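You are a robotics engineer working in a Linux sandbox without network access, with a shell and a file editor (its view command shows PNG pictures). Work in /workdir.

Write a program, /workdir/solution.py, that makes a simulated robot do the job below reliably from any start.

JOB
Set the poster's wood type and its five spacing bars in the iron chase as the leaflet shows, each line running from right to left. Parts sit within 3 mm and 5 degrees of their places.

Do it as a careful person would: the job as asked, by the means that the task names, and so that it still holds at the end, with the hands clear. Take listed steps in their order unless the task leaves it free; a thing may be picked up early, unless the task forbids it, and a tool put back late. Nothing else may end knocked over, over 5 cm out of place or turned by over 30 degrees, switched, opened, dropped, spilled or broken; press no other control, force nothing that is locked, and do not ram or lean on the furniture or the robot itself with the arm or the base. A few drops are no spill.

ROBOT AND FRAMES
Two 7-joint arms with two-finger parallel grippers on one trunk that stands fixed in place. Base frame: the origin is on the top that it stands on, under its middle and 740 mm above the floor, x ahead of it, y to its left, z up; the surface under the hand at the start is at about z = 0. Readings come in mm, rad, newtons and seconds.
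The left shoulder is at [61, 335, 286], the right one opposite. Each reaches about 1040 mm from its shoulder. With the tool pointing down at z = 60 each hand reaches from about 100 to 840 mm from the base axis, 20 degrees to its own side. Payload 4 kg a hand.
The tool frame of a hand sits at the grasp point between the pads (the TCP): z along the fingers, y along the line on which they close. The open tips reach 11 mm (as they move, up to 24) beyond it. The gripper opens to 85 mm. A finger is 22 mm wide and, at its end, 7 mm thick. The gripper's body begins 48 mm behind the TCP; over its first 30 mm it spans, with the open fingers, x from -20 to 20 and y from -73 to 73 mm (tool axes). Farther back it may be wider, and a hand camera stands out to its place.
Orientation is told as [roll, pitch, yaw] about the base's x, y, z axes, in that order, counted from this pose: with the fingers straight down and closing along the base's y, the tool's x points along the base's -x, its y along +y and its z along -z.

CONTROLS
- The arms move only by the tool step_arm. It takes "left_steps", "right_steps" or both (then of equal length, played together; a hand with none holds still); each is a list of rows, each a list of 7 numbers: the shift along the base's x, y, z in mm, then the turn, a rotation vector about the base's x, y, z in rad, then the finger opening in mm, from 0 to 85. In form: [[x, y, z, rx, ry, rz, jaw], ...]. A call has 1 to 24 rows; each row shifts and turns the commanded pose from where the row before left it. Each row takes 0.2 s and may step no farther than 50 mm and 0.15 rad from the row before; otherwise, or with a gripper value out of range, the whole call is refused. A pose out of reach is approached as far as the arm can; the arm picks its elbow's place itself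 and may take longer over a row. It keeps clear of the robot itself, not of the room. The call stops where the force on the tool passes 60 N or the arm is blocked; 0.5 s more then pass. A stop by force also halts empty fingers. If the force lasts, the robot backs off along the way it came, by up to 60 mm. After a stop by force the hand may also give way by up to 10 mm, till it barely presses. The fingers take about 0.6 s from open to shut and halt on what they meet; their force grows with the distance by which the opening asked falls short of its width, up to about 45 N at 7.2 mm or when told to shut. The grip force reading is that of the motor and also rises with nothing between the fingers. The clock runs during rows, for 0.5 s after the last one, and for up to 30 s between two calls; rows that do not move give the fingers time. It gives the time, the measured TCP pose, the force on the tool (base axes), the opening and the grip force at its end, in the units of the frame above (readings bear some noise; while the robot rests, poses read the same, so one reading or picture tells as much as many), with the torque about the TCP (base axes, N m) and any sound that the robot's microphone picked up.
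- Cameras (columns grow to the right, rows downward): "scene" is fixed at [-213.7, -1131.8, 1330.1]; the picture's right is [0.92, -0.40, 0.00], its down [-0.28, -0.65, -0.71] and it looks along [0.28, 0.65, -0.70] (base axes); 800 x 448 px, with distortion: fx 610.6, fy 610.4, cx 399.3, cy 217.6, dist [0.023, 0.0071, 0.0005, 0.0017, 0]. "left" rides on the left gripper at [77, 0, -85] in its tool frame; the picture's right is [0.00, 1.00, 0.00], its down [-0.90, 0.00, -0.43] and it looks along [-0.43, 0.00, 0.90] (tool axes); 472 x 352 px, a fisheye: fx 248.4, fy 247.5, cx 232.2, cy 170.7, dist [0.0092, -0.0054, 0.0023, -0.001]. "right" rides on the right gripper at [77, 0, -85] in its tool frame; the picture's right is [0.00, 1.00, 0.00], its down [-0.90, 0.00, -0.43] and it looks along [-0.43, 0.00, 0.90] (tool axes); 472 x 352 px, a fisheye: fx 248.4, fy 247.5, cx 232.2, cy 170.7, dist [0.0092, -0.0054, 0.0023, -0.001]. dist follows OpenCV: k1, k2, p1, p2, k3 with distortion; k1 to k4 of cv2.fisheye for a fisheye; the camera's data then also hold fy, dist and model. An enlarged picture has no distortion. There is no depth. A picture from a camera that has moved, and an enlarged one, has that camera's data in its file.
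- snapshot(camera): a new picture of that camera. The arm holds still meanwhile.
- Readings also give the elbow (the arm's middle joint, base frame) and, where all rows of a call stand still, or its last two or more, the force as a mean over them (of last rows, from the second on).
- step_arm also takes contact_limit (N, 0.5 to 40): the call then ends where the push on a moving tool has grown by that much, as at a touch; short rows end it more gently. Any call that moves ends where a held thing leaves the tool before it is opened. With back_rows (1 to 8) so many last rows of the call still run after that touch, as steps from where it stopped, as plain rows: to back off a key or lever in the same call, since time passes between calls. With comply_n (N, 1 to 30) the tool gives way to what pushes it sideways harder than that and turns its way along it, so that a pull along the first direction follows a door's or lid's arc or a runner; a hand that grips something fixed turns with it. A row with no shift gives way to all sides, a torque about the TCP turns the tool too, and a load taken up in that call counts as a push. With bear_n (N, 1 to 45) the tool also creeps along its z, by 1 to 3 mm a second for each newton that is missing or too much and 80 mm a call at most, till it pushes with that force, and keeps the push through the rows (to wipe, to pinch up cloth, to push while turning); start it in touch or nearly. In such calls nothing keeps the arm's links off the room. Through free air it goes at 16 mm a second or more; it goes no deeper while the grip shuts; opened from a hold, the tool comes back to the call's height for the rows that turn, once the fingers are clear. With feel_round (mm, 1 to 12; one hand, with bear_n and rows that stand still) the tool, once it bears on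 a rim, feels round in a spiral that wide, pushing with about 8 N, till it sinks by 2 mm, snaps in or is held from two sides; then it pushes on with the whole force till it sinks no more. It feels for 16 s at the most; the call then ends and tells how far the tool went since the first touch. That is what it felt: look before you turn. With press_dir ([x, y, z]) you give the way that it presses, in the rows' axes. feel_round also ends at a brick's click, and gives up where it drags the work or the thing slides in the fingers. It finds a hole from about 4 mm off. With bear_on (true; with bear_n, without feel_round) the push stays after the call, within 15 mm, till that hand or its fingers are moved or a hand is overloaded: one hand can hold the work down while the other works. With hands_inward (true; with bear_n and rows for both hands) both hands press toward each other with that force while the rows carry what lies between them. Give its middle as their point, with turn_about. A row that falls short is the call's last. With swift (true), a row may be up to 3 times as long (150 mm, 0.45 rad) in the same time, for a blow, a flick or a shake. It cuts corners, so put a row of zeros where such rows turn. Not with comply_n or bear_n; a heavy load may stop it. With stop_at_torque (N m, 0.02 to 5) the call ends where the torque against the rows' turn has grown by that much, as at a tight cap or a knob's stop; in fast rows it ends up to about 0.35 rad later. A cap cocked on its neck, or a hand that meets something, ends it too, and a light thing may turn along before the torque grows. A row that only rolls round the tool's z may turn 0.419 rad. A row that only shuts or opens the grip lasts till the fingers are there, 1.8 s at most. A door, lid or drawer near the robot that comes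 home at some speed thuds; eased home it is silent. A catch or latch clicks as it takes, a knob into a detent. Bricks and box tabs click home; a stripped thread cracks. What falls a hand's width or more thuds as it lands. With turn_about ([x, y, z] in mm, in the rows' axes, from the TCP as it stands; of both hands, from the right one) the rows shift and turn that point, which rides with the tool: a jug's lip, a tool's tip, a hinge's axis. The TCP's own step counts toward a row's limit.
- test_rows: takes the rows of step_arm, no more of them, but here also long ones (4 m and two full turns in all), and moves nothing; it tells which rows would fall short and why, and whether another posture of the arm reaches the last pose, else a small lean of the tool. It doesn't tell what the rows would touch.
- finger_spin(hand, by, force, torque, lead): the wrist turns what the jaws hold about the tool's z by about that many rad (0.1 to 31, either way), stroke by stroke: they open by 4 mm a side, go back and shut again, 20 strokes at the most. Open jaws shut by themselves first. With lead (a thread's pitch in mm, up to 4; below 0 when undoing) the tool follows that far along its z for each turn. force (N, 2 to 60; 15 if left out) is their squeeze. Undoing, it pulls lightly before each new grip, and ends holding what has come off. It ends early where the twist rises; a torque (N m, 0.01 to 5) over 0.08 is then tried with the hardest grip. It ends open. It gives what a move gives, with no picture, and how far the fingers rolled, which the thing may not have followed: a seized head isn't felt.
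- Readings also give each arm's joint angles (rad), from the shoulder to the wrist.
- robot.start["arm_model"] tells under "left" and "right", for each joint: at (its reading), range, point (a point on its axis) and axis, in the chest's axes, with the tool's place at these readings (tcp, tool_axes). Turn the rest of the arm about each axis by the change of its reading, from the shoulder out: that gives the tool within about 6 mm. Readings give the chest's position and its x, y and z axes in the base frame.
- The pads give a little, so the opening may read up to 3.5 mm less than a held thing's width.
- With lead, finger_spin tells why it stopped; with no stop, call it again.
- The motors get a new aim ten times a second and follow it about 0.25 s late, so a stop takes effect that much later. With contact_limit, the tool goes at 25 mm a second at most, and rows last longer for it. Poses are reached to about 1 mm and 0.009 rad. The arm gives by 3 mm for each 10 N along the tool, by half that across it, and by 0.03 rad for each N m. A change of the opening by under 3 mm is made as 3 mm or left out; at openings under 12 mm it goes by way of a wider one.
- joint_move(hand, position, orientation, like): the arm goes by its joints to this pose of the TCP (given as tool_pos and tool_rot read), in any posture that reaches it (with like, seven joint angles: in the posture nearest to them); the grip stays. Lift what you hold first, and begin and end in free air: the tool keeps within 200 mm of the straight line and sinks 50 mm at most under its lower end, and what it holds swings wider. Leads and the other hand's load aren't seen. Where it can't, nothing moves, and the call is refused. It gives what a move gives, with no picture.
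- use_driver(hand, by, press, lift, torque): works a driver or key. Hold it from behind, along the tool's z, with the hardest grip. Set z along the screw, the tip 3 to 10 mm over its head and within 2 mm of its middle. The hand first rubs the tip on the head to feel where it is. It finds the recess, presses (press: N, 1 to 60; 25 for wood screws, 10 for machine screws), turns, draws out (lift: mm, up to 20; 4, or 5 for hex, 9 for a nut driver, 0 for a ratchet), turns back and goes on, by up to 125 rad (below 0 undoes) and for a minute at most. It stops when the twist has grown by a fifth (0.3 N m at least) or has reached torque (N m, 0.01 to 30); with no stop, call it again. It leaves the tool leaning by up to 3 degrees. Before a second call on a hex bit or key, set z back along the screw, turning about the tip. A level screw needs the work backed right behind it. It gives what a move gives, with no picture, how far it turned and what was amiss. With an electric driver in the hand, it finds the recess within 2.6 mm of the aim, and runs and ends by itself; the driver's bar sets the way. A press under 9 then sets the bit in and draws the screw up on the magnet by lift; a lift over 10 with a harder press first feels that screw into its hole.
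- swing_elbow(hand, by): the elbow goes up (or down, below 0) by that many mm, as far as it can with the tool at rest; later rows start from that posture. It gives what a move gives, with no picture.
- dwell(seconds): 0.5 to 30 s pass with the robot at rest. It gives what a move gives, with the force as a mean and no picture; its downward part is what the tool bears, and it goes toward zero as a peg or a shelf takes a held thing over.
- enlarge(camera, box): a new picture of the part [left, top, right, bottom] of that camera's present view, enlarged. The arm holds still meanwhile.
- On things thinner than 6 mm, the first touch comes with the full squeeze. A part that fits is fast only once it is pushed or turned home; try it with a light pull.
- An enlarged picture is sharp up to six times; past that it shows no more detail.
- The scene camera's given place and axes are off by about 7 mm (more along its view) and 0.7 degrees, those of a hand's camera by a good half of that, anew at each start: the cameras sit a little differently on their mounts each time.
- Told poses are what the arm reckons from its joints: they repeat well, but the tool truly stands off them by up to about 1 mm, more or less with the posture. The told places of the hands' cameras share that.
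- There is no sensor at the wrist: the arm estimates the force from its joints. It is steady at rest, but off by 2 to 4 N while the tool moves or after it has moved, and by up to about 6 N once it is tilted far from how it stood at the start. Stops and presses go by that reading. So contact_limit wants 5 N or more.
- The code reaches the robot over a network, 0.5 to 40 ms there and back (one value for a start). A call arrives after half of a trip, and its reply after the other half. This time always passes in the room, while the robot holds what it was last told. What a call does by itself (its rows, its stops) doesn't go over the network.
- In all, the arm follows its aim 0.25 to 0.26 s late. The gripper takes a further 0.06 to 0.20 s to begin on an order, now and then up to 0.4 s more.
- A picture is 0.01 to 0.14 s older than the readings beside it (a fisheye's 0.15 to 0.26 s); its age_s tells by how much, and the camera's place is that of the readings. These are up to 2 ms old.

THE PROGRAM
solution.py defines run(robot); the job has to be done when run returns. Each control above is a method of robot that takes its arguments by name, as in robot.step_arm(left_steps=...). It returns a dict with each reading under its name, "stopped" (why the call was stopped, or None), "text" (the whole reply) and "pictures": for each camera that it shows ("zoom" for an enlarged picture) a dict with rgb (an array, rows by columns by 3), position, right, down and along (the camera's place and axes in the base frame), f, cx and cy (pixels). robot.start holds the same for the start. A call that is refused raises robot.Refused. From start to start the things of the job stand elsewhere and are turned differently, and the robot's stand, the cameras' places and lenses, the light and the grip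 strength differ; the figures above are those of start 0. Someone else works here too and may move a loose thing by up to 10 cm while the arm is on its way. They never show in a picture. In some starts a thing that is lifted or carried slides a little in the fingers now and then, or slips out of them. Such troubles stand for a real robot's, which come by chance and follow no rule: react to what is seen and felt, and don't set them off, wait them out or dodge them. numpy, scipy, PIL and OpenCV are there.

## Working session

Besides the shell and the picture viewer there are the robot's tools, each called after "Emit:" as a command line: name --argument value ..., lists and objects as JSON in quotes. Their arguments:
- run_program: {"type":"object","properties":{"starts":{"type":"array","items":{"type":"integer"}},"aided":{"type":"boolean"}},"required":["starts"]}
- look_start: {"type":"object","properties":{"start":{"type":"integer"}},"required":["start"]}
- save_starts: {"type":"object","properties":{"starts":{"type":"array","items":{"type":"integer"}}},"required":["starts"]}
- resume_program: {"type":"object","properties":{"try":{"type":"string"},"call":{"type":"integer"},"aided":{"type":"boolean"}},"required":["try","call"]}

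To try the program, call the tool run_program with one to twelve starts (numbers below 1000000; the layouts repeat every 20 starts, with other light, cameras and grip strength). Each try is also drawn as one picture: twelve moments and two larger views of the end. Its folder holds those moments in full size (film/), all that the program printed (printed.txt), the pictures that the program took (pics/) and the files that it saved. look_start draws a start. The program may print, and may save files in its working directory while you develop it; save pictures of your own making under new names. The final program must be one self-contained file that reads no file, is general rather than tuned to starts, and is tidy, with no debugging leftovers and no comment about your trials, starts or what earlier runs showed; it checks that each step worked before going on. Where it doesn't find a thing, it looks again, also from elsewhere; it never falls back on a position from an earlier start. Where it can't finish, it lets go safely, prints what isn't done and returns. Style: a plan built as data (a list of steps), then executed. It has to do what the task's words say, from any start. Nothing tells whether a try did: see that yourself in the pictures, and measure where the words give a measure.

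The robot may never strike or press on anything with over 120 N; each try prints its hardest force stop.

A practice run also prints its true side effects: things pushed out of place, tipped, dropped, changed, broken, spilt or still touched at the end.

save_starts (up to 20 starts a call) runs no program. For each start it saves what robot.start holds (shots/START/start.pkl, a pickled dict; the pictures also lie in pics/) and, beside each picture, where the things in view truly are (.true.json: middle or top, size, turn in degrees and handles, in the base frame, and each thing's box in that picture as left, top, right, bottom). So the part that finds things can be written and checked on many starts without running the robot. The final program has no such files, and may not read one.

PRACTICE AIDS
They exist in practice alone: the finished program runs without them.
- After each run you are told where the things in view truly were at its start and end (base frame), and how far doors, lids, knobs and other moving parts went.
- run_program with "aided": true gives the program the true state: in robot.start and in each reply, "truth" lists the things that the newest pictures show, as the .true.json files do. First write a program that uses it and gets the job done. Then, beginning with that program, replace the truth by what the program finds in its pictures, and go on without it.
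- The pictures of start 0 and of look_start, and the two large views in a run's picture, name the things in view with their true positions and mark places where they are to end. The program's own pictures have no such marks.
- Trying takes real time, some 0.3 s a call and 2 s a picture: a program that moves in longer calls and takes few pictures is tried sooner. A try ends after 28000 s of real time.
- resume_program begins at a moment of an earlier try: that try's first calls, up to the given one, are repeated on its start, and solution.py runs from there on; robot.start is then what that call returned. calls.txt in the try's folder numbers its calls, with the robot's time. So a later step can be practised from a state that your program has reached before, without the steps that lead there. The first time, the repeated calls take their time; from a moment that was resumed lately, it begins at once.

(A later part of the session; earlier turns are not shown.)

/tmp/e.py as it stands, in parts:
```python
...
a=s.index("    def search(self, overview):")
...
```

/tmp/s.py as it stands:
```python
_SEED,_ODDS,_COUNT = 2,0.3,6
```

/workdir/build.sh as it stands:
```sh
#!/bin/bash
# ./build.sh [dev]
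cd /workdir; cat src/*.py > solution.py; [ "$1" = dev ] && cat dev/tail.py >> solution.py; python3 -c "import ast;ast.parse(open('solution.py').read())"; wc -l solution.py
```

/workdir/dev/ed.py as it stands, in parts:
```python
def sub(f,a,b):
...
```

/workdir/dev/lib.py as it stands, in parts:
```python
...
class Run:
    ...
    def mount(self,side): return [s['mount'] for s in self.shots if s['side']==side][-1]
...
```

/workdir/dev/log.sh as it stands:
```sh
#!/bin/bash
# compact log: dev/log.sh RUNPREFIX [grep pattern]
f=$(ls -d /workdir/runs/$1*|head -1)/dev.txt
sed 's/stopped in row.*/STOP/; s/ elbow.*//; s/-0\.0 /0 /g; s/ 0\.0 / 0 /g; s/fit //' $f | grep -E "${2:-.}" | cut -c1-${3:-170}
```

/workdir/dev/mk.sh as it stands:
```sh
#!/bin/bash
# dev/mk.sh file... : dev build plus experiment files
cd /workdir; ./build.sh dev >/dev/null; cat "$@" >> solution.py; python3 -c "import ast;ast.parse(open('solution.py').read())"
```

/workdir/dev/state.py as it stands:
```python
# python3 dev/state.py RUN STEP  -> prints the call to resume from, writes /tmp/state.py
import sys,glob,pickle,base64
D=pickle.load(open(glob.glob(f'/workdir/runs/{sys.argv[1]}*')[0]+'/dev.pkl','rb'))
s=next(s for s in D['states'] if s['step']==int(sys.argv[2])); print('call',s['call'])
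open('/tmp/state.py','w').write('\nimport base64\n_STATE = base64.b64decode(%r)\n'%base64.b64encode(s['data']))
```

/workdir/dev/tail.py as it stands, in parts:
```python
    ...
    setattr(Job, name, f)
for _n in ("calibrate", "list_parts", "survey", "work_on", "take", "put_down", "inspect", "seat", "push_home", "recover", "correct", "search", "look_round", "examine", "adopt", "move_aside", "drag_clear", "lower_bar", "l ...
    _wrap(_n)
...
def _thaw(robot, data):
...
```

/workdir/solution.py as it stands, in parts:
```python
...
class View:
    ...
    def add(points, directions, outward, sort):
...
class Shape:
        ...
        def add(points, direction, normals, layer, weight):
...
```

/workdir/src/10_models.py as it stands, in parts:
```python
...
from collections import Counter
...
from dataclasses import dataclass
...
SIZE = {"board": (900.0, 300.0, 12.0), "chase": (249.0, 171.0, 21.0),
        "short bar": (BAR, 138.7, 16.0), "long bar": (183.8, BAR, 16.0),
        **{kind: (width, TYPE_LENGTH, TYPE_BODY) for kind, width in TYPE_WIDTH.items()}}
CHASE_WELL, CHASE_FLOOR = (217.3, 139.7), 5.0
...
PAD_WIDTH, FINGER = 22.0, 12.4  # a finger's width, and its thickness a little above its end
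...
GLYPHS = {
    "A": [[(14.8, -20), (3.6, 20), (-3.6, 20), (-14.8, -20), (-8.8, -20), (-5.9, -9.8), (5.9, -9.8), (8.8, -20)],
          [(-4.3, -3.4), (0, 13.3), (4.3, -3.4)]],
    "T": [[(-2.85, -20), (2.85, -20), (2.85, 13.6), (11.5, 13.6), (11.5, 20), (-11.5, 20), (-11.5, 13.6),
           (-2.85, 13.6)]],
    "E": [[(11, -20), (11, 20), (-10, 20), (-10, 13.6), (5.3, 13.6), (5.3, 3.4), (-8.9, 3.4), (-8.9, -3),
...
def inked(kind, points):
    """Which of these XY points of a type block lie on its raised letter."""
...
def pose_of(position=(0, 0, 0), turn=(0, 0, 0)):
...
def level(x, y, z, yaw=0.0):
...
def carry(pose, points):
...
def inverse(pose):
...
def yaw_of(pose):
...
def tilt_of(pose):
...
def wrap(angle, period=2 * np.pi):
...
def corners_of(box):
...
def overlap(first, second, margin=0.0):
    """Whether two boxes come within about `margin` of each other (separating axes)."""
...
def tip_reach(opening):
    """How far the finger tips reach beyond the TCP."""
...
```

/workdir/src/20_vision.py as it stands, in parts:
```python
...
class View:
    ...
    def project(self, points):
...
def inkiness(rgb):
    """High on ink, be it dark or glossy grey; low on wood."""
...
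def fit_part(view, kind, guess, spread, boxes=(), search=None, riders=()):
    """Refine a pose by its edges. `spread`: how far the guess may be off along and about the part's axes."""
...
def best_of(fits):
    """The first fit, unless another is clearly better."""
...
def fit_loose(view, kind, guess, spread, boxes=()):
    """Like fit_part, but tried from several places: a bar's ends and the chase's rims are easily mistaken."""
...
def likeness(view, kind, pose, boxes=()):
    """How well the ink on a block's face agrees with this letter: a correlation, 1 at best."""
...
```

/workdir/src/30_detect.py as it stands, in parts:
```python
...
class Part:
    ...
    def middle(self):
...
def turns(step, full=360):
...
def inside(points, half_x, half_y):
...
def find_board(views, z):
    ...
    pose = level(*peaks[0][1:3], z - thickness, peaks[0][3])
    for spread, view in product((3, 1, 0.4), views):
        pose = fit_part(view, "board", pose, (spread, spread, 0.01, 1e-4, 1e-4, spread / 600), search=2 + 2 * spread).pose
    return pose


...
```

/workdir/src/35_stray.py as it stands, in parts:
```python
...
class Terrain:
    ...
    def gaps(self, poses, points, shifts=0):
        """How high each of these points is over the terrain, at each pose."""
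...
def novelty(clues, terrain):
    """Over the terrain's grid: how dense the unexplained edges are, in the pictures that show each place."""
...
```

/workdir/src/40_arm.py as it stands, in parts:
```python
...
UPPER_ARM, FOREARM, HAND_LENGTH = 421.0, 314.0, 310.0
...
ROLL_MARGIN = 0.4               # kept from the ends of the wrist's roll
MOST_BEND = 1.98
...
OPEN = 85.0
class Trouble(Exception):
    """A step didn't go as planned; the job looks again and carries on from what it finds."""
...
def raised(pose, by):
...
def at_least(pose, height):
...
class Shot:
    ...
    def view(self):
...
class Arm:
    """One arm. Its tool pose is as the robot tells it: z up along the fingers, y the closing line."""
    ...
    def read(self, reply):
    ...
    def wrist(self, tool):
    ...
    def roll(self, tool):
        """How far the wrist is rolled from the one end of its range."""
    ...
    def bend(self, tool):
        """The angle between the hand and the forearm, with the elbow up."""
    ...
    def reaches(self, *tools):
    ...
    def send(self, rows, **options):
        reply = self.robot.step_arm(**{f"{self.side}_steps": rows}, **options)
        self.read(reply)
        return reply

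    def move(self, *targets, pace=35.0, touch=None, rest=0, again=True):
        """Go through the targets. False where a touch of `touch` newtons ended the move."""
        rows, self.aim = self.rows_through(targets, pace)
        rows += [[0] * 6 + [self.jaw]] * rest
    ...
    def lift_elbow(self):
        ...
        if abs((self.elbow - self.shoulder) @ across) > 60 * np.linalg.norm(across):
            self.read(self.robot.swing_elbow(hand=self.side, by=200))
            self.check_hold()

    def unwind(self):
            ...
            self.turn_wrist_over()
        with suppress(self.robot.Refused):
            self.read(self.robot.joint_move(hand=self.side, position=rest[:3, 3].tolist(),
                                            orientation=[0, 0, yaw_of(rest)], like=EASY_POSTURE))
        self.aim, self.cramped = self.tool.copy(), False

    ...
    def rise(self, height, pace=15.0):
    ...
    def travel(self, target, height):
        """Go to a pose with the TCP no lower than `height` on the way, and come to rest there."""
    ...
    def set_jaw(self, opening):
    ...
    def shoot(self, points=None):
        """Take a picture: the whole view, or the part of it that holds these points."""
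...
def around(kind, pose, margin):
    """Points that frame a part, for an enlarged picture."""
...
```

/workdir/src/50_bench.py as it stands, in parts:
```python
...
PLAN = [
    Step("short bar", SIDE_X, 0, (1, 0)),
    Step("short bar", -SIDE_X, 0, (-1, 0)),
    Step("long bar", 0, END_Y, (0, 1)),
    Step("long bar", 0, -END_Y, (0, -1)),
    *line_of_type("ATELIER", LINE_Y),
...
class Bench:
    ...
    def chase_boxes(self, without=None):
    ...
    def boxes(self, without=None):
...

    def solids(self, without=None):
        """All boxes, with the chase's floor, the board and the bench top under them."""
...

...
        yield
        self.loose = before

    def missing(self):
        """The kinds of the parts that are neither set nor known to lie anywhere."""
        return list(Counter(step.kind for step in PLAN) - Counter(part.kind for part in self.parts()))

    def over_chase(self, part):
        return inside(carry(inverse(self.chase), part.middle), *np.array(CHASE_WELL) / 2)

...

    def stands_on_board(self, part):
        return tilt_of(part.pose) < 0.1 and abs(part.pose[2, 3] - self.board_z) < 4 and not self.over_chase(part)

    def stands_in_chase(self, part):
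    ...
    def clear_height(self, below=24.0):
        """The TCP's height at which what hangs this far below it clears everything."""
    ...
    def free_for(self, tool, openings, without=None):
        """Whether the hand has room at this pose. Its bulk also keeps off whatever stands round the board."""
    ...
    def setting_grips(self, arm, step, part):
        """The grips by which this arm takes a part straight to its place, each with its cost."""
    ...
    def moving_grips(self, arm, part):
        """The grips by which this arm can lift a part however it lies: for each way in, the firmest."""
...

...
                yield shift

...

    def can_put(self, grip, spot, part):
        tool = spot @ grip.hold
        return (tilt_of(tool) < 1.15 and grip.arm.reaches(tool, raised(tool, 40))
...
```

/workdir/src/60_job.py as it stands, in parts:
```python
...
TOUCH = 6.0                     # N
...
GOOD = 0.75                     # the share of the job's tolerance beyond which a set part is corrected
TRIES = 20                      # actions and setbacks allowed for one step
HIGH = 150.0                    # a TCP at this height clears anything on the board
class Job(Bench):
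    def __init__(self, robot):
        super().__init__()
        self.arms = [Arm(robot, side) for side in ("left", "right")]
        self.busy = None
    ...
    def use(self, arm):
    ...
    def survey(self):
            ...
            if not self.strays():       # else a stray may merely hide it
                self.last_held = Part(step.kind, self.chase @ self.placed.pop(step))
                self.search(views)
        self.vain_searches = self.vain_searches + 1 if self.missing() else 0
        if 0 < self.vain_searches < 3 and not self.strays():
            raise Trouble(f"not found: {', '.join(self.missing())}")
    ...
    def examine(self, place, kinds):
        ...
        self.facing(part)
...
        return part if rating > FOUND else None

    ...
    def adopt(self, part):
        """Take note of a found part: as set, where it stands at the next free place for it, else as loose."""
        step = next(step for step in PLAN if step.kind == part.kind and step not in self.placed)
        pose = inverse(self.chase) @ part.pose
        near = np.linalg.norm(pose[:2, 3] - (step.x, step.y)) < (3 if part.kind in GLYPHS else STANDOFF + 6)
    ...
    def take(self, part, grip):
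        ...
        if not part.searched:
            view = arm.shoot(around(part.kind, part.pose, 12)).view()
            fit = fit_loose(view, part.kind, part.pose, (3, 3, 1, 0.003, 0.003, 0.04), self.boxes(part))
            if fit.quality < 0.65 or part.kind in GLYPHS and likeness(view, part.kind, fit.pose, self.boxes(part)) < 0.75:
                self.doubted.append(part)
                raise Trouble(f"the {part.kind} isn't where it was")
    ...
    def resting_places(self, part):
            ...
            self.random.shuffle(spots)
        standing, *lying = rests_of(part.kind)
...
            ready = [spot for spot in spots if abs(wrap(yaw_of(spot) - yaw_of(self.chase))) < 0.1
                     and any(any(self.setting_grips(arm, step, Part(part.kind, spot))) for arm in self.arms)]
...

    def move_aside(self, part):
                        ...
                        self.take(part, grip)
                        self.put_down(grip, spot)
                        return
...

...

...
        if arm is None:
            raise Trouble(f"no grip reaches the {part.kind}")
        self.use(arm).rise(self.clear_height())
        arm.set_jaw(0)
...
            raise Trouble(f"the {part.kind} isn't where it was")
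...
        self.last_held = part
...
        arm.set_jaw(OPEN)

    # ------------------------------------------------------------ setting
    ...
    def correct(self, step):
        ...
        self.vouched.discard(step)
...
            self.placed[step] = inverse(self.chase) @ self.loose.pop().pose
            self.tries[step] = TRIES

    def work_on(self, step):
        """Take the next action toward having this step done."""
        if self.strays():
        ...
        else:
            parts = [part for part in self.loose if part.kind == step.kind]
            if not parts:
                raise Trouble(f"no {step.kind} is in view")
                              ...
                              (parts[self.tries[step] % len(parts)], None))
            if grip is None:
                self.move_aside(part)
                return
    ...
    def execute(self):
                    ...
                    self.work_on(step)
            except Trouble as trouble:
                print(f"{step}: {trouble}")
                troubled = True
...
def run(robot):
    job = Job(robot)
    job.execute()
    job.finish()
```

```bash
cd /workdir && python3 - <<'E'
exec(open('/workdir/dev/ed.py').read())
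sub('src/10_models.py','from contextlib import suppress','from contextlib import contextmanager, suppress')
sub('src/50_bench.py','''    def missing(self):
''','''    @contextmanager
    def ignoring(self, part):
        """Plan as if this part had left the place where it lies."""
        before, self.loose = self.loose, [other for other in self.loose if other is not part]
        yield
        self.loose = before

    def missing(self):
''')
sub('src/50_bench.py','''    def stands_on_board(self, part):
''','''    def over_board(self, part):
        return inside(carry(inverse(self.board), part.middle), *np.array(SIZE["board"][:2]) / 2 - 10)

    def stands_on_board(self, part):
''')
sub('src/50_bench.py','''    def can_put(self, grip, spot, part):
''','''    def lanes(self, part):
        """Level shifts along a part's sides for which nothing is in its way, the shortest first."""
        side = part.pose[:2, np.argmin(np.abs(part.pose[2, :2]))]
        for distance, turn in product((20, 45, 70, 100), np.arctan2(*side[::-1]) + turns(90)):
            shift = carry(level(0, 0, 0, turn), (distance, 0, 0))
            lane = [Part(part.kind, pose_of(share * shift) @ part.pose) for share in np.arange(1, 9) / 8]
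            if (self.over_board(lane[-1]) == self.over_board(part)
                    and not any(overlap(moved.box, solid, -2) for moved in lane for solid in self.solids(part))):
                yield shift

    def pressing_poses(self, arm, part, shift):
        """Poses with the shut fingers on a part's top, from which they have room to drag it by this shift."""
        top = level(*part.middle[:2], corners_of(part.box)[:, 2].max() + tip_reach(0), np.arctan2(*shift[1::-1]))
        for x, y, turn in product((0, 5, -5), (0, 5, -5), turns(90)):
            tools = [pose_of(share * shift) @ top @ level(x, y, 0, turn) for share in (0, 0.5, 1)]
            if (arm.reaches(*tools, raised(tools[0], 40))
                    and all(self.free_for(raised(tool, 2), (0,), part) for tool in tools)):
                yield tools[0]

    def can_put(self, grip, spot, part):
''')
sub('src/60_job.py','''        others = [other for other in self.loose if other is not part]
        before, self.loose = self.loose, others
        ready = [spot for spot in spots if abs(wrap(yaw_of(spot) - yaw_of(self.chase))) < 0.1
                 and any(any(self.setting_grips(arm, step, Part(part.kind, spot))) for arm in self.arms)]
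        self.loose = before
        return ready, [spot @ upright for spot in spots], [spot @ rest for spot in spots[:24] for rest in lying]
''','''        with self.ignoring(part):
            ready = [spot for spot in spots if abs(wrap(yaw_of(spot) - yaw_of(self.chase))) < 0.1
                     and any(any(self.setting_grips(arm, step, Part(part.kind, spot))) for arm in self.arms)]
        return ready, [spot @ standing for spot in spots], [spot @ rest for spot in spots[:24] for rest in lying]
''')
sub('src/60_job.py','upright, *lying = rests_of','standing, *lying = rests_of')
sub('src/60_job.py','''                        self.put_down(grip, spot)
                        return
        raise Trouble(f"no grip reaches the {part.kind}")
''','''                        self.put_down(grip, spot)
                        return
        self.drag_clear(part)

    def graspable(self, part):
        return any(any(self.moving_grips(arm, part)) for arm in self.arms)

    def drag_clear(self, part):
        """Press the shut fingers on a part that is hemmed in, and slide it to where a grip reaches it."""
        with self.ignoring(part):
            ways = ((arm, tool, shift) for shift in self.lanes(part)
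                    if self.graspable(Part(part.kind, pose_of(shift) @ part.pose))
                    for arm in self.busy_first() for tool in self.pressing_poses(arm, part, shift))
            arm, tool, shift = next(ways, (None, None, None))
        if arm is None:
            raise Trouble(f"no grip reaches the {part.kind}")
        self.use(arm).rise(self.clear_height())
        arm.set_jaw(0)
        arm.travel(at_least(tool, self.clear_height()), self.clear_height())
        if arm.move(raised(tool, -10), pace=2, touch=TOUCH):
            raise Trouble(f"the {part.kind} isn't where it was")
        pressing = raised(arm.aim, -1.5)
        arm.move(pressing, pose_of(shift) @ pressing, pace=4, touch=3 * TOUCH)
        part.pose, part.searched = pose_of((arm.tool - pressing)[:3, 3] * (1, 1, 0)) @ part.pose, False
        self.last_held = part
        arm.rise(self.clear_height() + 10)
        arm.set_jaw(OPEN)
''')
sub('src/60_job.py','''        if not any(any(self.moving_grips(arm, part)) for arm in self.arms):
            self.placed[step]''','''        if not self.graspable(part):
            self.placed[step]''')
sub('src/60_job.py','''        if self.stands_in_chase(part):
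            part.pose = level(*part.pose[:2, 3], self.board_z + CHASE_FLOOR, yaw_of(part.pose))
''','''        if self.stands_in_chase(part) or self.stands_on_board(part):
            part.pose = level(*part.pose[:2, 3], self.board_z + CHASE_FLOOR * self.over_chase(part), yaw_of(part.pose))
''')
sub('/workdir/dev/tail.py','"move_aside", "lower_bar"','"move_aside", "drag_clear", "lower_bar"')
E
cat > /tmp/exp.py <<'E'

def _run0(robot):
    job = _thaw(robot, _STATE)
    for _ in range(6):
        step = job.next_step()
        if PLAN.index(step) > 11: break
        try: job.work_on(step)
        except Trouble as t:
            print(t); job.recover(); job.survey()
    job.arms[0].rise(150)
E
dev/mk.sh /tmp/state.py /tmp/exp.py
```

```text
(no output)
```

Emit:
resume_program --try "040_start46" --call 643

```text
start 46: the program ran to its end; ended at 1172 s after 47 calls; force stops 0; side effects: none; picture: runs/042_start46/film.png
truly, at the start (base frame, mm): iron type chase middle [260.0, 128.0, 23.0], turned -90.0 degrees; short spacing bar middle [285.0, 296.0, 20.0], turned -90.0 degrees; short spacing bar middle [285.0, -152.0, 20.0], turned -90.0 degrees; long spacing bar middle [385.0, 128.0, 20.0], turned -90.0 degrees; long spacing bar middle [433.0, 128.0, 20.0], turned -90.0 degrees; long spacing bar middle [180.0, -272.0, 20.0], turned -90.0 degrees; letter a block middle [250.0, -285.0, 24.0], turned -90.0 degrees; letter t block middle [327.0, 431.0, 24.0], turned -90.0 degrees; letter e block middle [327.0, 363.0, 24.0], turned -90.0 degrees; letter l block middle [250.0, -217.0, 24.0], turned -90.0 degrees; letter i block middle [404.0, -285.0, 24.0], turned -90.0 degrees; letter e block middle [250.0, 431.0, 24.0], turned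 -90.0 degrees; letter r block middle [250.0, 363.0, 24.0], turned -90.0 degrees; letter o block middle [327.0, -217.0, 24.0], turned -90.0 degrees; letter u block middle [404.0, 363.0, 24.0], turned -90.0 degrees; letter v block middle [250.0, -353.0, 24.0], turned -90.0 degrees
truly, at the end (base frame, mm): iron type chase middle [260.0, 128.0, 23.0], turned -90.0 degrees; short spacing bar middle [260.0, 228.0, 25.0], turned -90.0 degrees; short spacing bar middle [260.0, 27.0, 25.0], turned -90.0 degrees; long spacing bar middle [261.0, 128.0, 25.0], turned -90.0 degrees; long spacing bar middle [322.0, 128.0, 25.0], turned -90.0 degrees; long spacing bar middle [198.0, 128.0, 25.0], turned -90.0 degrees; letter a block middle [291.0, 52.0, 29.0], turned -90.0 degrees; letter t block middle [291.0, 83.0, 29.0], turned -90.0 degrees; letter e block middle [291.0, 109.0, 29.0], turned -90.0 degrees; letter l block middle [291.0, 135.0, 29.0], turned -90.0 degrees; letter i block middle [291.0, 155.0, 29.0], turned -90.0 degrees; letter e block middle [250.0, 431.0, 24.0], turned -90.0 degrees; letter r block middle [250.0, 363.0, 24.0], turned -90.0 degrees; letter o block middle [327.0, -217.0, 24.0], turned -90.0 degrees; letter u block middle [404.0, 363.0, 24.0], turned -90.0 degrees; letter v block middle [250.0, -353.0, 24.0], turned -90.0 degrees
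```

```bash
cd /workdir && dev/log.sh 042_start46 | cut -c1-190 | head -40; cat dev/drop.py
```

```text
t=0 c=0 work_on long bar at (0, 0)
t=0 c=0 move_aside long bar[369.2 186.1 10.9 | 0 -0.1 -89.4]
t=0 c=0 drag_clear long bar[369.2 186.1 10.9 | 0 -0.1 -89.4]
   send 3 left [368.3 187.2 51.9 | 0 0.4 -89.2] F [ 1.1 -0.8  1.4] open 0 STOP
    move_aside -> None cpu 5.7
t=1119 c=6 work_on long bar at (0, 0)
t=1119 c=6 move_aside long bar[370.5 165.9 10.9 | 0 -0.1 -89.4]
t=1119 c=6 take long bar[370.5 165.9 10.9 | 0 -0.1 -89.4] left[0.0 0 27.3 | 0 0.0 0.0]
   take long bar shot 0 q0.94 [-0.4 -1.1 -0.4 | 0 0 -0.3]
   look_in_hand long bar shot 1 q0.99 [-0.1 0.6 0.1 | 0 0.1 0.1]
t=1128 c=13 put_down left[0 0 27.1 | 0.1 -0.2 -0.1] [400.0 -80.0 12.1 | 0 0 -90.1]
    move_aside -> None cpu 3.0
t=1136 c=17 work_on long bar at (0, 0)
t=1136 c=17 take long bar[400.0 -80.0 12.1 | 0 0 -90.1] left[0.0 0 29.3 | 0 0.0 0.0]
   take long bar shot 2 q0.99 [0.7 -0.3 -0.2 | 0 0 -0.1]
   look_in_hand long bar shot 3 q0.94 [-0.1 0 0 | 0 -0.2 0.0]
t=1143 c=24 lower_bar long bar at (0, 0) left[0.6 0.2 29.0 | 0 0.4 -0.1]
   look_in_hand long bar shot 4 q1.00 [-0.2 0 0.1 | 0 0.3 0.0]
   fit_chase chase shot 5 q1.00 [-0.1 -0.6 -0.1 | 0 -0.1 0.0]
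t=1152 c=33 seat long bar at (0, 0) left[0.7 0.2 28.9 | 0 0.1 -0.2] [259.7 127.2 12.0 | 0 -0.1 -90.1] [242.9 126.5 44.9 | 0.1 0 -90.3]
   seat [0.2 -16.7 -0.1 | 0 -0.1 0.1]
t=1156 c=36 push_home long bar at (0, 0)
   send 40 left [241.8 126.6 38.3 | 0 -0.2 179.9] F [-4.9 -0.2  2.2] open 64.7 
t=1167 c=42 inspect left
   fit_chase chase shot 6 q1.00 [0.0 0.6 0.2 | 0.1 0.1 0.0]
   set: s(0.4,0.4,0.0) s(-0.2,-0.0,-0.0) l(-0.1,0.3,0.1) l(-0.1,-0.2,-0.0) A(0.5,0.5,-0.1) T(0.6,0.4,-0.2) E(0.9,0.4,0.1) L(0.8,0.4,-0.0) I(1.1,0.4,0.1) E(1.2,0.4,0.2) R(
END t=1172 calls=45 real=78


def _drop(job, grip, x, y, yaw=0.0, lean=0.0, roll=0.0, extra=0.0, run_up=(0, 0)):
    """Carry the held part to a place and let it fall from the moving hand."""
    arm = grip.arm
    flat = level(x, y, 0, yaw_of(arm.tool @ inverse(grip.hold)) + yaw) @ grip.hold
    tool = flat @ pose_of(turn=(roll, lean, 0))
    tool[2, 3] = job.carry_height(grip, tool) + extra + 40 * abs(roll)
    if not arm.reaches(tool): _say("   out of reach", _p(tool))
    run_up = np.array([*run_up, 0.0])
    arm.travel(pose_of(-2.0 * run_up) @ tool, tool[2, 3])
    shut = arm.jaw
    rows = [[*map(float, run_up), 0, 0, 0, shut], [*map(float, run_up), 0, 0, 0, min(85.0, grip.width + 14)], [*map(float, run_up), 0, 0, 0, min(85.0, grip.width + 14)]]
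    arm.jaw = min(85.0, grip.width + 14)
    arm.send(rows); arm.aim = arm.tool.copy()
    arm.lost, arm.holding = Part(grip.kind, arm.tool @ inverse(grip.hold)), None
```

```bash
cd /workdir && ./build.sh && awk 'length>120{print FILENAME": "FNR": "length}' src/*.py; python3 -m pyflakes solution.py 2>&1 | head; python3 - <<'E'
import ast,re
s=open('/workdir/solution.py').read()
t=ast.parse(s)
names=set()
for n in ast.walk(t):
    if isinstance(n,(ast.FunctionDef,ast.ClassDef)): names.add(n.name)
    if isinstance(n,ast.Name) and isinstance(n.ctx,ast.Store): names.add(n.id)
    if isinstance(n,ast.Attribute) and isinstance(n.ctx,ast.Store): names.add(n.attr)
    if isinstance(n,ast.arg): names.add(n.arg)
    if isinstance(n,ast.alias): names.add(n.asname or n.name)
print([n for n in names if len(re.findall(r'\b'+re.escape(n)+r'\b',s))<2])
for f in ast.walk(t):
    if isinstance(f,ast.FunctionDef):
        loads={n.id for n in ast.walk(f) if isinstance(n,ast.Name) and isinstance(n.ctx,ast.Load)}
        un=[a.arg for a in f.args.args if a.arg not in loads and a.arg!='self']+[n.id for n in ast.walk(f) if isinstance(n,ast.Name) and isinstance(n.ctx,ast.Store) and n.id not in loads and n.id!='_']
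        if un: print(f.name,un)
E
awk 'length>120{print FILENAME":"FNR": "$0}' src/*.py
```

```text
1918 solution.py
src/10_models.py: 148: 122
src/20_vision.py: 152: 126
src/20_vision.py: 168: 124
src/30_detect.py: 38: 122
src/30_detect.py: 81: 122
src/30_detect.py: 140: 122
src/35_stray.py: 40: 122
src/35_stray.py: 109: 129
src/35_stray.py: 141: 122
src/35_stray.py: 178: 128
src/35_stray.py: 239: 124
src/40_arm.py: 100: 128
src/40_arm.py: 107: 123
src/40_arm.py: 120: 122
src/40_arm.py: 150: 126
src/40_arm.py: 186: 129
src/40_arm.py: 220: 122
src/50_bench.py: 133: 121
src/50_bench.py: 183: 125
src/60_job.py: 224: 126
src/60_job.py: 242: 123
src/60_job.py: 276: 122
src/60_job.py: 512: 124
src/60_job.py: 514: 128
python3.13: No module named pyflakes
['__str__', 'run']
src/10_models.py:148:     for x, y0, y1, z in ((11, half, half + 7.2, tip), (11, half, half + FINGER, tip + 5), (14, half, half + 17, tip + 24),
src/20_vision.py:152:     normals *= np.where(np.sum((view.project(carry(pose, points + 0.1 * outward)) - pixels) * normals, 1) < 0, -1, 1)[:, None]
src/20_vision.py:168:                      [(inkiness(inner) - inkiness(outer)) / 0.6, -brighter / 0.4, wooden * np.clip(0.3 + stands_out, 0, 1)],
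src/30_detect.py:38:         feature = np.where(self.seen, feature, np.median(feature[self.seen]) if self.seen.any() else 0).astype(np.float32)
src/30_detect.py:81:         pose = fit_part(view, "board", pose, (spread, spread, 0.01, 1e-4, 1e-4, spread / 600), search=2 + 2 * spread).pose
src/30_detect.py:140:                 rating = score + fit.quality + (likeness(view, kind, fit.pose) if kind in GLYPHS else score) - 0.25 * rank
src/35_stray.py:40:         self.matrix = np.float32(np.vstack([np.c_[np.diag(view.focal), view.centre], (0, 0, 1)]) @ inverse(view.pose)[:3])
src/35_stray.py:109:     rating = novelty(clues, terrain) * inside(carry(inverse(bench.board), terrain.points), *np.array(SIZE["board"][:2]) / 2 + 40)
src/35_stray.py:141:                     points = points[~np.any([inked(kind, points + shift) for shift in product((-2, 2), (-2, 2), [0])], 0)]
src/35_stray.py:178:             facing = np.clip(5 * np.maximum(*(sight @ normals.T for normals in self.normals)) - 0.3, 0, 1) * (1 - 0.7 * covered)
src/35_stray.py:239:     poses[:, 2, 3] -= terrain.gaps(poses, coarse.points).min(1) + random.choice((0, 1), count) * random.uniform(0, 8, count)
src/40_arm.py:100:         slope = np.arcsin(wrist[2] / length) - np.arccos((FOREARM ** 2 + length ** 2 - UPPER_ARM ** 2) / (2 * FOREARM * length))
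src/40_arm.py:107:             if not (nearest <= np.hypot(*wrist[:2]) <= farthest and ROLL_MARGIN < self.roll(tool) < 2 * np.pi - ROLL_MARGIN
src/40_arm.py:120:         poses = [level(*eye, yaw) @ pose_of(turn=(lean, 0, 0)) @ pose_of(turn=(0, pitch, 0)) @ pose_of(-self.mount[:3, 3])
src/40_arm.py:150:             return len(rows) <= 24 and "every row is in reach" in self.robot.test_rows(**{f"{self.side}_steps": rows})["text"]
src/40_arm.py:186:             if np.linalg.norm((self.tool - target)[:2, 3]) < tolerance and abs(wrap(yaw_of(self.tool) - yaw_of(target))) < 0.008:
src/40_arm.py:220:             self.send([[0, 0, 0, *turn.tolist(), self.jaw]] * count, turn_about=(HAND_LENGTH * self.tool[:3, 2]).tolist())
src/50_bench.py:133:         return tilt_of(part.pose) < 0.08 and part.pose[2, 3] < self.board_z + CHASE_FLOOR + 2.5 and self.over_chase(part)
src/50_bench.py:183:             room = np.min(np.array(SIZE["board"][:2]) / 2 + 12 - np.abs(carry(inverse(self.board), points)[..., :2]), axis=2)
src/60_job.py:224:             fit = best_of([fit_part(view, step.kind, chase @ level(pose[0, 3] + shift, pose[1, 3], CHASE_FLOOR, yaw_of(pose)),
src/60_job.py:242:         fit = best_of([fit_part(view, kind, raised(guess, -sunk), np.r_[np.where(closing, 0.8, np.multiply(shifts, widen)),
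src/60_job.py:276:             if fit.quality < 0.65 or part.kind in GLYPHS and likeness(view, part.kind, fit.pose, self.boxes(part)) < 0.75:
src/60_job.py:512:                               for part in parts for arm in self.arms for cost, grip in self.setting_grips(arm, step, part)),
src/60_job.py:514:             part, grip = next(((part, grip) for _, part, grip in options if self.can_carry(part, grip, self.chase @ step.slot)),
```

```bash
cd /workdir && cp -r src /tmp/src_before_tidy && python3 - <<'E'
exec(open('/workdir/dev/ed.py').read())
sub('src/10_models.py','''    for x, y0, y1, z in ((11, half, half + 7.2, tip), (11, half, half + FINGER, tip + 5), (14, half, half + 17, tip + 24),
                         (20, half - 2, 75, tip + 34)):''','''    for x, y0, y1, z in ((11, half, half + 7.2, tip), (11, half, half + FINGER, tip + 5),
                         (14, half, half + 17, tip + 24), (20, half - 2, 75, tip + 34)):''')
sub('src/20_vision.py','''    normals *= np.where(np.sum((view.project(carry(pose, points + 0.1 * outward)) - pixels) * normals, 1) < 0, -1, 1)[:, None]
''','''    outside = view.project(carry(pose, points + 0.1 * outward)) - pixels
    normals[np.sum(outside * normals, axis=1) < 0] *= -1
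''')
sub('src/20_vision.py','''                     [(inkiness(inner) - inkiness(outer)) / 0.6, -brighter / 0.4, wooden * np.clip(0.3 + stands_out, 0, 1)],
''','''                     [(inkiness(inner) - inkiness(outer)) / 0.6, -brighter / 0.4,
                      wooden * np.clip(0.3 + stands_out, 0, 1)],
''')
sub('src/30_detect.py','''        feature = np.where(self.seen, feature, np.median(feature[self.seen]) if self.seen.any() else 0).astype(np.float32)
''','''        filler = np.median(feature[self.seen]) if self.seen.any() else 0
        feature = np.where(self.seen, feature, filler).astype(np.float32)
''')
sub('src/30_detect.py','''    for spread, view in product((3, 1, 0.4), views):
        pose = fit_part(view, "board", pose, (spread, spread, 0.01, 1e-4, 1e-4, spread / 600), search=2 + 2 * spread).pose
''','''    for slack, view in product((3, 1, 0.4), views):
        pose = fit_part(view, "board", pose, (slack, slack, 0.01, 1e-4, 1e-4, slack / 600), search=2 + 2 * slack).pose
''')
sub('src/30_detect.py','''                rating = score + fit.quality + (likeness(view, kind, fit.pose) if kind in GLYPHS else score) - 0.25 * rank
''','''                look = likeness(view, kind, fit.pose) if kind in GLYPHS else score
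                rating = score + look + fit.quality - 0.25 * rank
''')
sub('src/35_stray.py','''        self.matrix = np.float32(np.vstack([np.c_[np.diag(view.focal), view.centre], (0, 0, 1)]) @ inverse(view.pose)[:3])
''','''        lens = np.vstack([np.c_[np.diag(view.focal), view.centre], (0, 0, 1)])
        self.matrix = np.float32(lens @ inverse(view.pose)[:3])
''')
sub('src/35_stray.py','''    rating = novelty(clues, terrain) * inside(carry(inverse(bench.board), terrain.points), *np.array(SIZE["board"][:2]) / 2 + 40)
''','''    rating = novelty(clues, terrain) * bench.over_board(terrain.points, 40)
''')
sub('src/35_stray.py','''                    points = points[~np.any([inked(kind, points + shift) for shift in product((-2, 2), (-2, 2), [0])], 0)]
''','''                    near_ink = [inked(kind, points + shift) for shift in product((-2, 2), (-2, 2), [0])]
                    points = points[~np.any(near_ink, axis=0)]
''')
sub('src/35_stray.py','''            facing = np.clip(5 * np.maximum(*(sight @ normals.T for normals in self.normals)) - 0.3, 0, 1) * (1 - 0.7 * covered)
''','''            facing = np.clip(5 * np.maximum(*(sight @ normals.T for normals in self.normals)) - 0.3, 0, 1)
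            facing *= 1 - 0.7 * covered
''')
sub('src/35_stray.py','''    poses[:, 2, 3] -= terrain.gaps(poses, coarse.points).min(1) + random.choice((0, 1), count) * random.uniform(0, 8, count)
''','''    sunk = random.choice((0, 1), count) * random.uniform(0, 8, count)
    poses[:, 2, 3] -= terrain.gaps(poses, coarse.points).min(1) + sunk
''')
sub('src/40_arm.py','''        slope = np.arcsin(wrist[2] / length) - np.arccos((FOREARM ** 2 + length ** 2 - UPPER_ARM ** 2) / (2 * FOREARM * length))
''','''        at_wrist = np.arccos((FOREARM ** 2 + length ** 2 - UPPER_ARM ** 2) / (2 * FOREARM * length))
        slope = np.arcsin(wrist[2] / length) - at_wrist
''')
sub('src/40_arm.py','''            if not (nearest <= np.hypot(*wrist[:2]) <= farthest and ROLL_MARGIN < self.roll(tool) < 2 * np.pi - ROLL_MARGIN
                    and self.bend(tool) < MOST_BEND):''','''            if not (nearest <= np.hypot(*wrist[:2]) <= farthest and self.bend(tool) < MOST_BEND
                    and ROLL_MARGIN < self.roll(tool) < 2 * np.pi - ROLL_MARGIN):''')
sub('src/40_arm.py','''        poses = [level(*eye, yaw) @ pose_of(turn=(lean, 0, 0)) @ pose_of(turn=(0, pitch, 0)) @ pose_of(-self.mount[:3, 3])
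''','''        from_eye = pose_of(turn=(0, pitch, 0)) @ pose_of(-self.mount[:3, 3])
        poses = [level(*eye, yaw) @ pose_of(turn=(lean, 0, 0)) @ from_eye
''')
sub('src/40_arm.py','''            return len(rows) <= 24 and "every row is in reach" in self.robot.test_rows(**{f"{self.side}_steps": rows})["text"]
        except''','''            return "every row is in reach" in self.robot.test_rows(**{f"{self.side}_steps": rows})["text"]
        except''')
sub('src/40_arm.py','''            if np.linalg.norm((self.tool - target)[:2, 3]) < tolerance and abs(wrap(yaw_of(self.tool) - yaw_of(target))) < 0.008:
''','''            twist = wrap(yaw_of(self.tool) - yaw_of(target))
            if np.linalg.norm((self.tool - target)[:2, 3]) < tolerance and abs(twist) < 0.008:
''')
sub('src/40_arm.py','''            self.send([[0, 0, 0, *turn.tolist(), self.jaw]] * count, turn_about=(HAND_LENGTH * self.tool[:3, 2]).tolist())
''','''            to_wrist = HAND_LENGTH * self.tool[:3, 2]
            self.send([[0, 0, 0, *turn.tolist(), self.jaw]] * count, turn_about=to_wrist.tolist())
''')
sub('src/40_arm.py','''        reply = self.robot.step_arm(**{f"{self.side}_steps": rows}, **options)
        self.read(reply)
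''','''        try:
            reply = self.robot.step_arm(**{f"{self.side}_steps": rows}, **options)
        except self.robot.Refused as refusal:
            self.aim = self.tool.copy()
            raise Trouble(f"a move of the {self.side} arm was refused: {refusal}") from refusal
        self.read(reply)
''')
sub('src/40_arm.py','''            self.read(self.robot.swing_elbow(hand=self.side, by=200))
''','''            with suppress(self.robot.Refused):
                self.read(self.robot.swing_elbow(hand=self.side, by=200))
''')
sub('src/50_bench.py','''    def over_chase(self, part):
        return inside(carry(inverse(self.chase), part.middle), *np.array(CHASE_WELL) / 2)

    def over_board(self, part):
        return inside(carry(inverse(self.board), part.middle), *np.array(SIZE["board"][:2]) / 2 - 10)
''','''    def free_step(self, kind):
        """The next step that wants a part of this kind."""
        return min((step for step in PLAN if step.kind == kind), key=lambda step: step in self.placed)

    def over_chase(self, part):
        return inside(carry(inverse(self.chase), part.middle), *np.array(CHASE_WELL) / 2)

    def over_board(self, points, margin):
        return inside(carry(inverse(self.board), points), *np.array(SIZE["board"][:2]) / 2 + margin)
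''')
sub('src/50_bench.py','self.over_board(lane[-1]) == self.over_board(part)','self.over_board(lane[-1].middle, -10) == self.over_board(part.middle, -10)')
sub('src/50_bench.py','''        return tilt_of(part.pose) < 0.08 and part.pose[2, 3] < self.board_z + CHASE_FLOOR + 2.5 and self.over_chase(part)
''','''        over_floor = part.pose[2, 3] - self.board_z - CHASE_FLOOR
        return tilt_of(part.pose) < 0.08 and over_floor < 2.5 and self.over_chase(part)
''')
sub('src/50_bench.py','''            room = np.min(np.array(SIZE["board"][:2]) / 2 + 12 - np.abs(carry(inverse(self.board), points)[..., :2]), axis=2)
''','''            off_middle = np.abs(carry(inverse(self.board), points)[..., :2])
            room = np.min(np.array(SIZE["board"][:2]) / 2 + 12 - off_middle, axis=2)
''')
sub('src/60_job.py','''            fit = best_of([fit_part(view, step.kind, chase @ level(pose[0, 3] + shift, pose[1, 3], CHASE_FLOOR, yaw_of(pose)),
                                    (2, 2, 0.1, 0.001, 0.001, 0.03), self.chase_boxes(step))
                           for shift in ((0, -3, 3) if step.kind in GLYPHS else (0,))])
''','''            guesses = [chase @ level(pose[0, 3] + shift, pose[1, 3], CHASE_FLOOR, yaw_of(pose))
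                       for shift in ((0, -3, 3) if step.kind in GLYPHS else (0,))]
            fit = best_of([fit_part(view, step.kind, guess, (2, 2, 0.1, 0.001, 0.001, 0.03), self.chase_boxes(step))
                           for guess in guesses])
''')
sub('src/60_job.py','''        fit = best_of([fit_part(view, kind, raised(guess, -sunk), np.r_[np.where(closing, 0.8, np.multiply(shifts, widen)),
                                                                        np.where(closing, turn, 0.006) * widen])
                       for sunk, widen in slides])
''','''        fits = []
        for sunk, widen in slides:
            spread = np.r_[np.where(closing, 0.8, np.multiply(shifts, widen)), np.where(closing, turn, 0.006) * widen]
            fits.append(fit_part(view, kind, raised(guess, -sunk), spread))
        fit = best_of(fits)
''')
sub('src/60_job.py','''            view = arm.shoot(around(part.kind, part.pose, 12)).view()
            fit = fit_loose(view, part.kind, part.pose, (3, 3, 1, 0.003, 0.003, 0.04), self.boxes(part))
            if fit.quality < 0.65 or part.kind in GLYPHS and likeness(view, part.kind, fit.pose, self.boxes(part)) < 0.75:
''','''            view, others = arm.shoot(around(part.kind, part.pose, 12)).view(), self.boxes(part)
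            fit = fit_loose(view, part.kind, part.pose, (3, 3, 1, 0.003, 0.003, 0.04), others)
            if fit.quality < 0.65 or part.kind in GLYPHS and likeness(view, part.kind, fit.pose, others) < 0.75:
''')
sub('src/60_job.py','''        step = next(step for step in PLAN if step.kind == part.kind and step not in self.placed)
        pose = inverse''','''        step = self.free_step(part.kind)
        pose = inverse''')
sub('src/60_job.py','''        step = next(step for step in PLAN if step.kind == part.kind and step not in self.placed)
        spots''','''        step = self.free_step(part.kind)
        spots''')
sub('src/60_job.py','''                self.last_held = Part(step.kind, self.chase @ self.placed.pop(step))
                self.search(views)
''','''                self.last_held = Part(step.kind, self.chase @ self.placed.pop(step))
                if self.missing():
                    self.search(views)
''')
sub('src/60_job.py','''    def work_on(self, step):
''','''    def choose(self, step):
        """A part for this step, with a grip that takes it straight to its place if there is one."""
        parts = [part for part in self.loose if part.kind == step.kind]
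        if not parts:
            raise Trouble(f"no {step.kind} is in view")
        vary = 50 * max(self.tries[step] - 3, 0)        # after setbacks, other grips get their turn
        options = []
        for part, arm in product(parts, self.arms):
            self.facing(part)
            options += [(cost + 60 * (arm is not self.busy) + self.random.uniform(0, vary), part, grip)
                        for cost, grip in self.setting_grips(arm, step, part)]
        for _, part, grip in sorted(options, key=lambda option: option[0]):
            if self.can_carry(part, grip, self.chase @ step.slot):
                return part, grip
        return parts[self.tries[step] % len(parts)], None

    def work_on(self, step):
''')
s=open('src/60_job.py').read()
a=s.index('''            parts = [part for part in self.loose if part.kind == step.kind]
            if not parts:'''); b=s.index('            if grip is None:\n')
open('src/60_job.py','w').write(s[:a]+'            part, grip = self.choose(step)\n'+s[b:])
sub('src/60_job.py','''    job.execute()
    job.finish()
''','''    try:
        job.execute()
    finally:
        job.finish()
''')
sub('src/60_job.py','''        self.arms = [Arm(robot, side)''','''        self.robot = robot
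        self.arms = [Arm(robot, side)''')
sub('src/60_job.py','''            except Trouble as trouble:
                print(f"{step}: {trouble}")''','''            except (Trouble, self.robot.Refused) as trouble:
                print(f"{step}: {trouble}")''')
E
./build.sh; awk 'length>120{print FILENAME":"FNR": "$0}' src/*.py; tail -n 62 src/60_job.py; tail -c 200 src/10_models.py | cat -A | tail -4
```

```text
1954 solution.py

    # ------------------------------------------------------------ carrying out the plan

    def recover(self):
        """Get the busy hand empty and clear of everything."""
        arm = self.busy
        if arm is None:
            return
        if arm.lost:
            self.last_held, arm.lost = arm.lost, None
        grip = arm.holding
        if grip:
            arm.rise(self.carry_height(grip, arm.tool), pace=10)
            held = Part(grip.kind, arm.tool @ inverse(grip.hold))
            spots = [spot for spots in self.resting_places(held) for spot in spots if self.can_put(grip, spot, None)]
            if not spots:
                raise Trouble(f"there is no room to put the {grip.kind} down")
            self.put_down(grip, spots[0])
        elif arm.opening > 12:
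            arm.set_jaw(max(arm.jaw, arm.opening + 5))
        with suppress(Trouble):
            clear = self.backed_off(arm.aim, 30 * (arm.aim[2, 3] < 80))
            arm.move(clear, at_least(clear, HIGH - 20), upright(at_least(clear, HIGH)), pace=20)
        arm.unwind()

    def next_step(self):
        """The first step of the plan that isn't done. A set part that can't be bettered is left as it is."""
        return next((step for step in PLAN if step not in self.placed
                     or self.error(step) > GOOD and self.tries[step] < TRIES - 6), None)

    def execute(self):
        troubled = True
        while (step := self.next_step()) and self.tries[step] < TRIES:
            self.tries[step] += 1
            try:
                if troubled:
                    self.recover()
                    self.survey()
                    troubled = False
                else:
                    self.work_on(step)
            except (Trouble, self.robot.Refused) as trouble:
                print(f"{step}: {trouble}")
                troubled = True

    def finish(self):
        """Let go, stand clear and tell what isn't done."""
        for action in (self.recover, *(partial(self.park, arm) for arm in self.busy_first())):
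            try:
                action()
            except Trouble as trouble:
                print(trouble)
        undone = [str(step) for step in PLAN if step not in self.placed or self.error(step) > 1]
        print("Not done: " + ", ".join(undone) if undone else "All parts are set.")


def run(robot):
    job = Job(robot)
    try:
        job.execute()
    finally:
        job.finish()
    return [(tool, np.array([-40, -46, 78]), np.array([56, 46, 310])),$
            (tool, np.array([-98, -20, 80]), np.array([-40, 20, 175]))]$
$
$
```

```bash
cd /workdir && sed -i 's/^TRIES = 20  /TRIES = 24  /' src/60_job.py && grep -n "^TRIES" src/60_job.py && echo '_SEED,_ODDS,_COUNT = 7,0.3,6' > /tmp/s.py && dev/mk.sh dev/slips.py /tmp/s.py
```

```text
6:TRIES = 24                      # actions and setbacks allowed for one step
```

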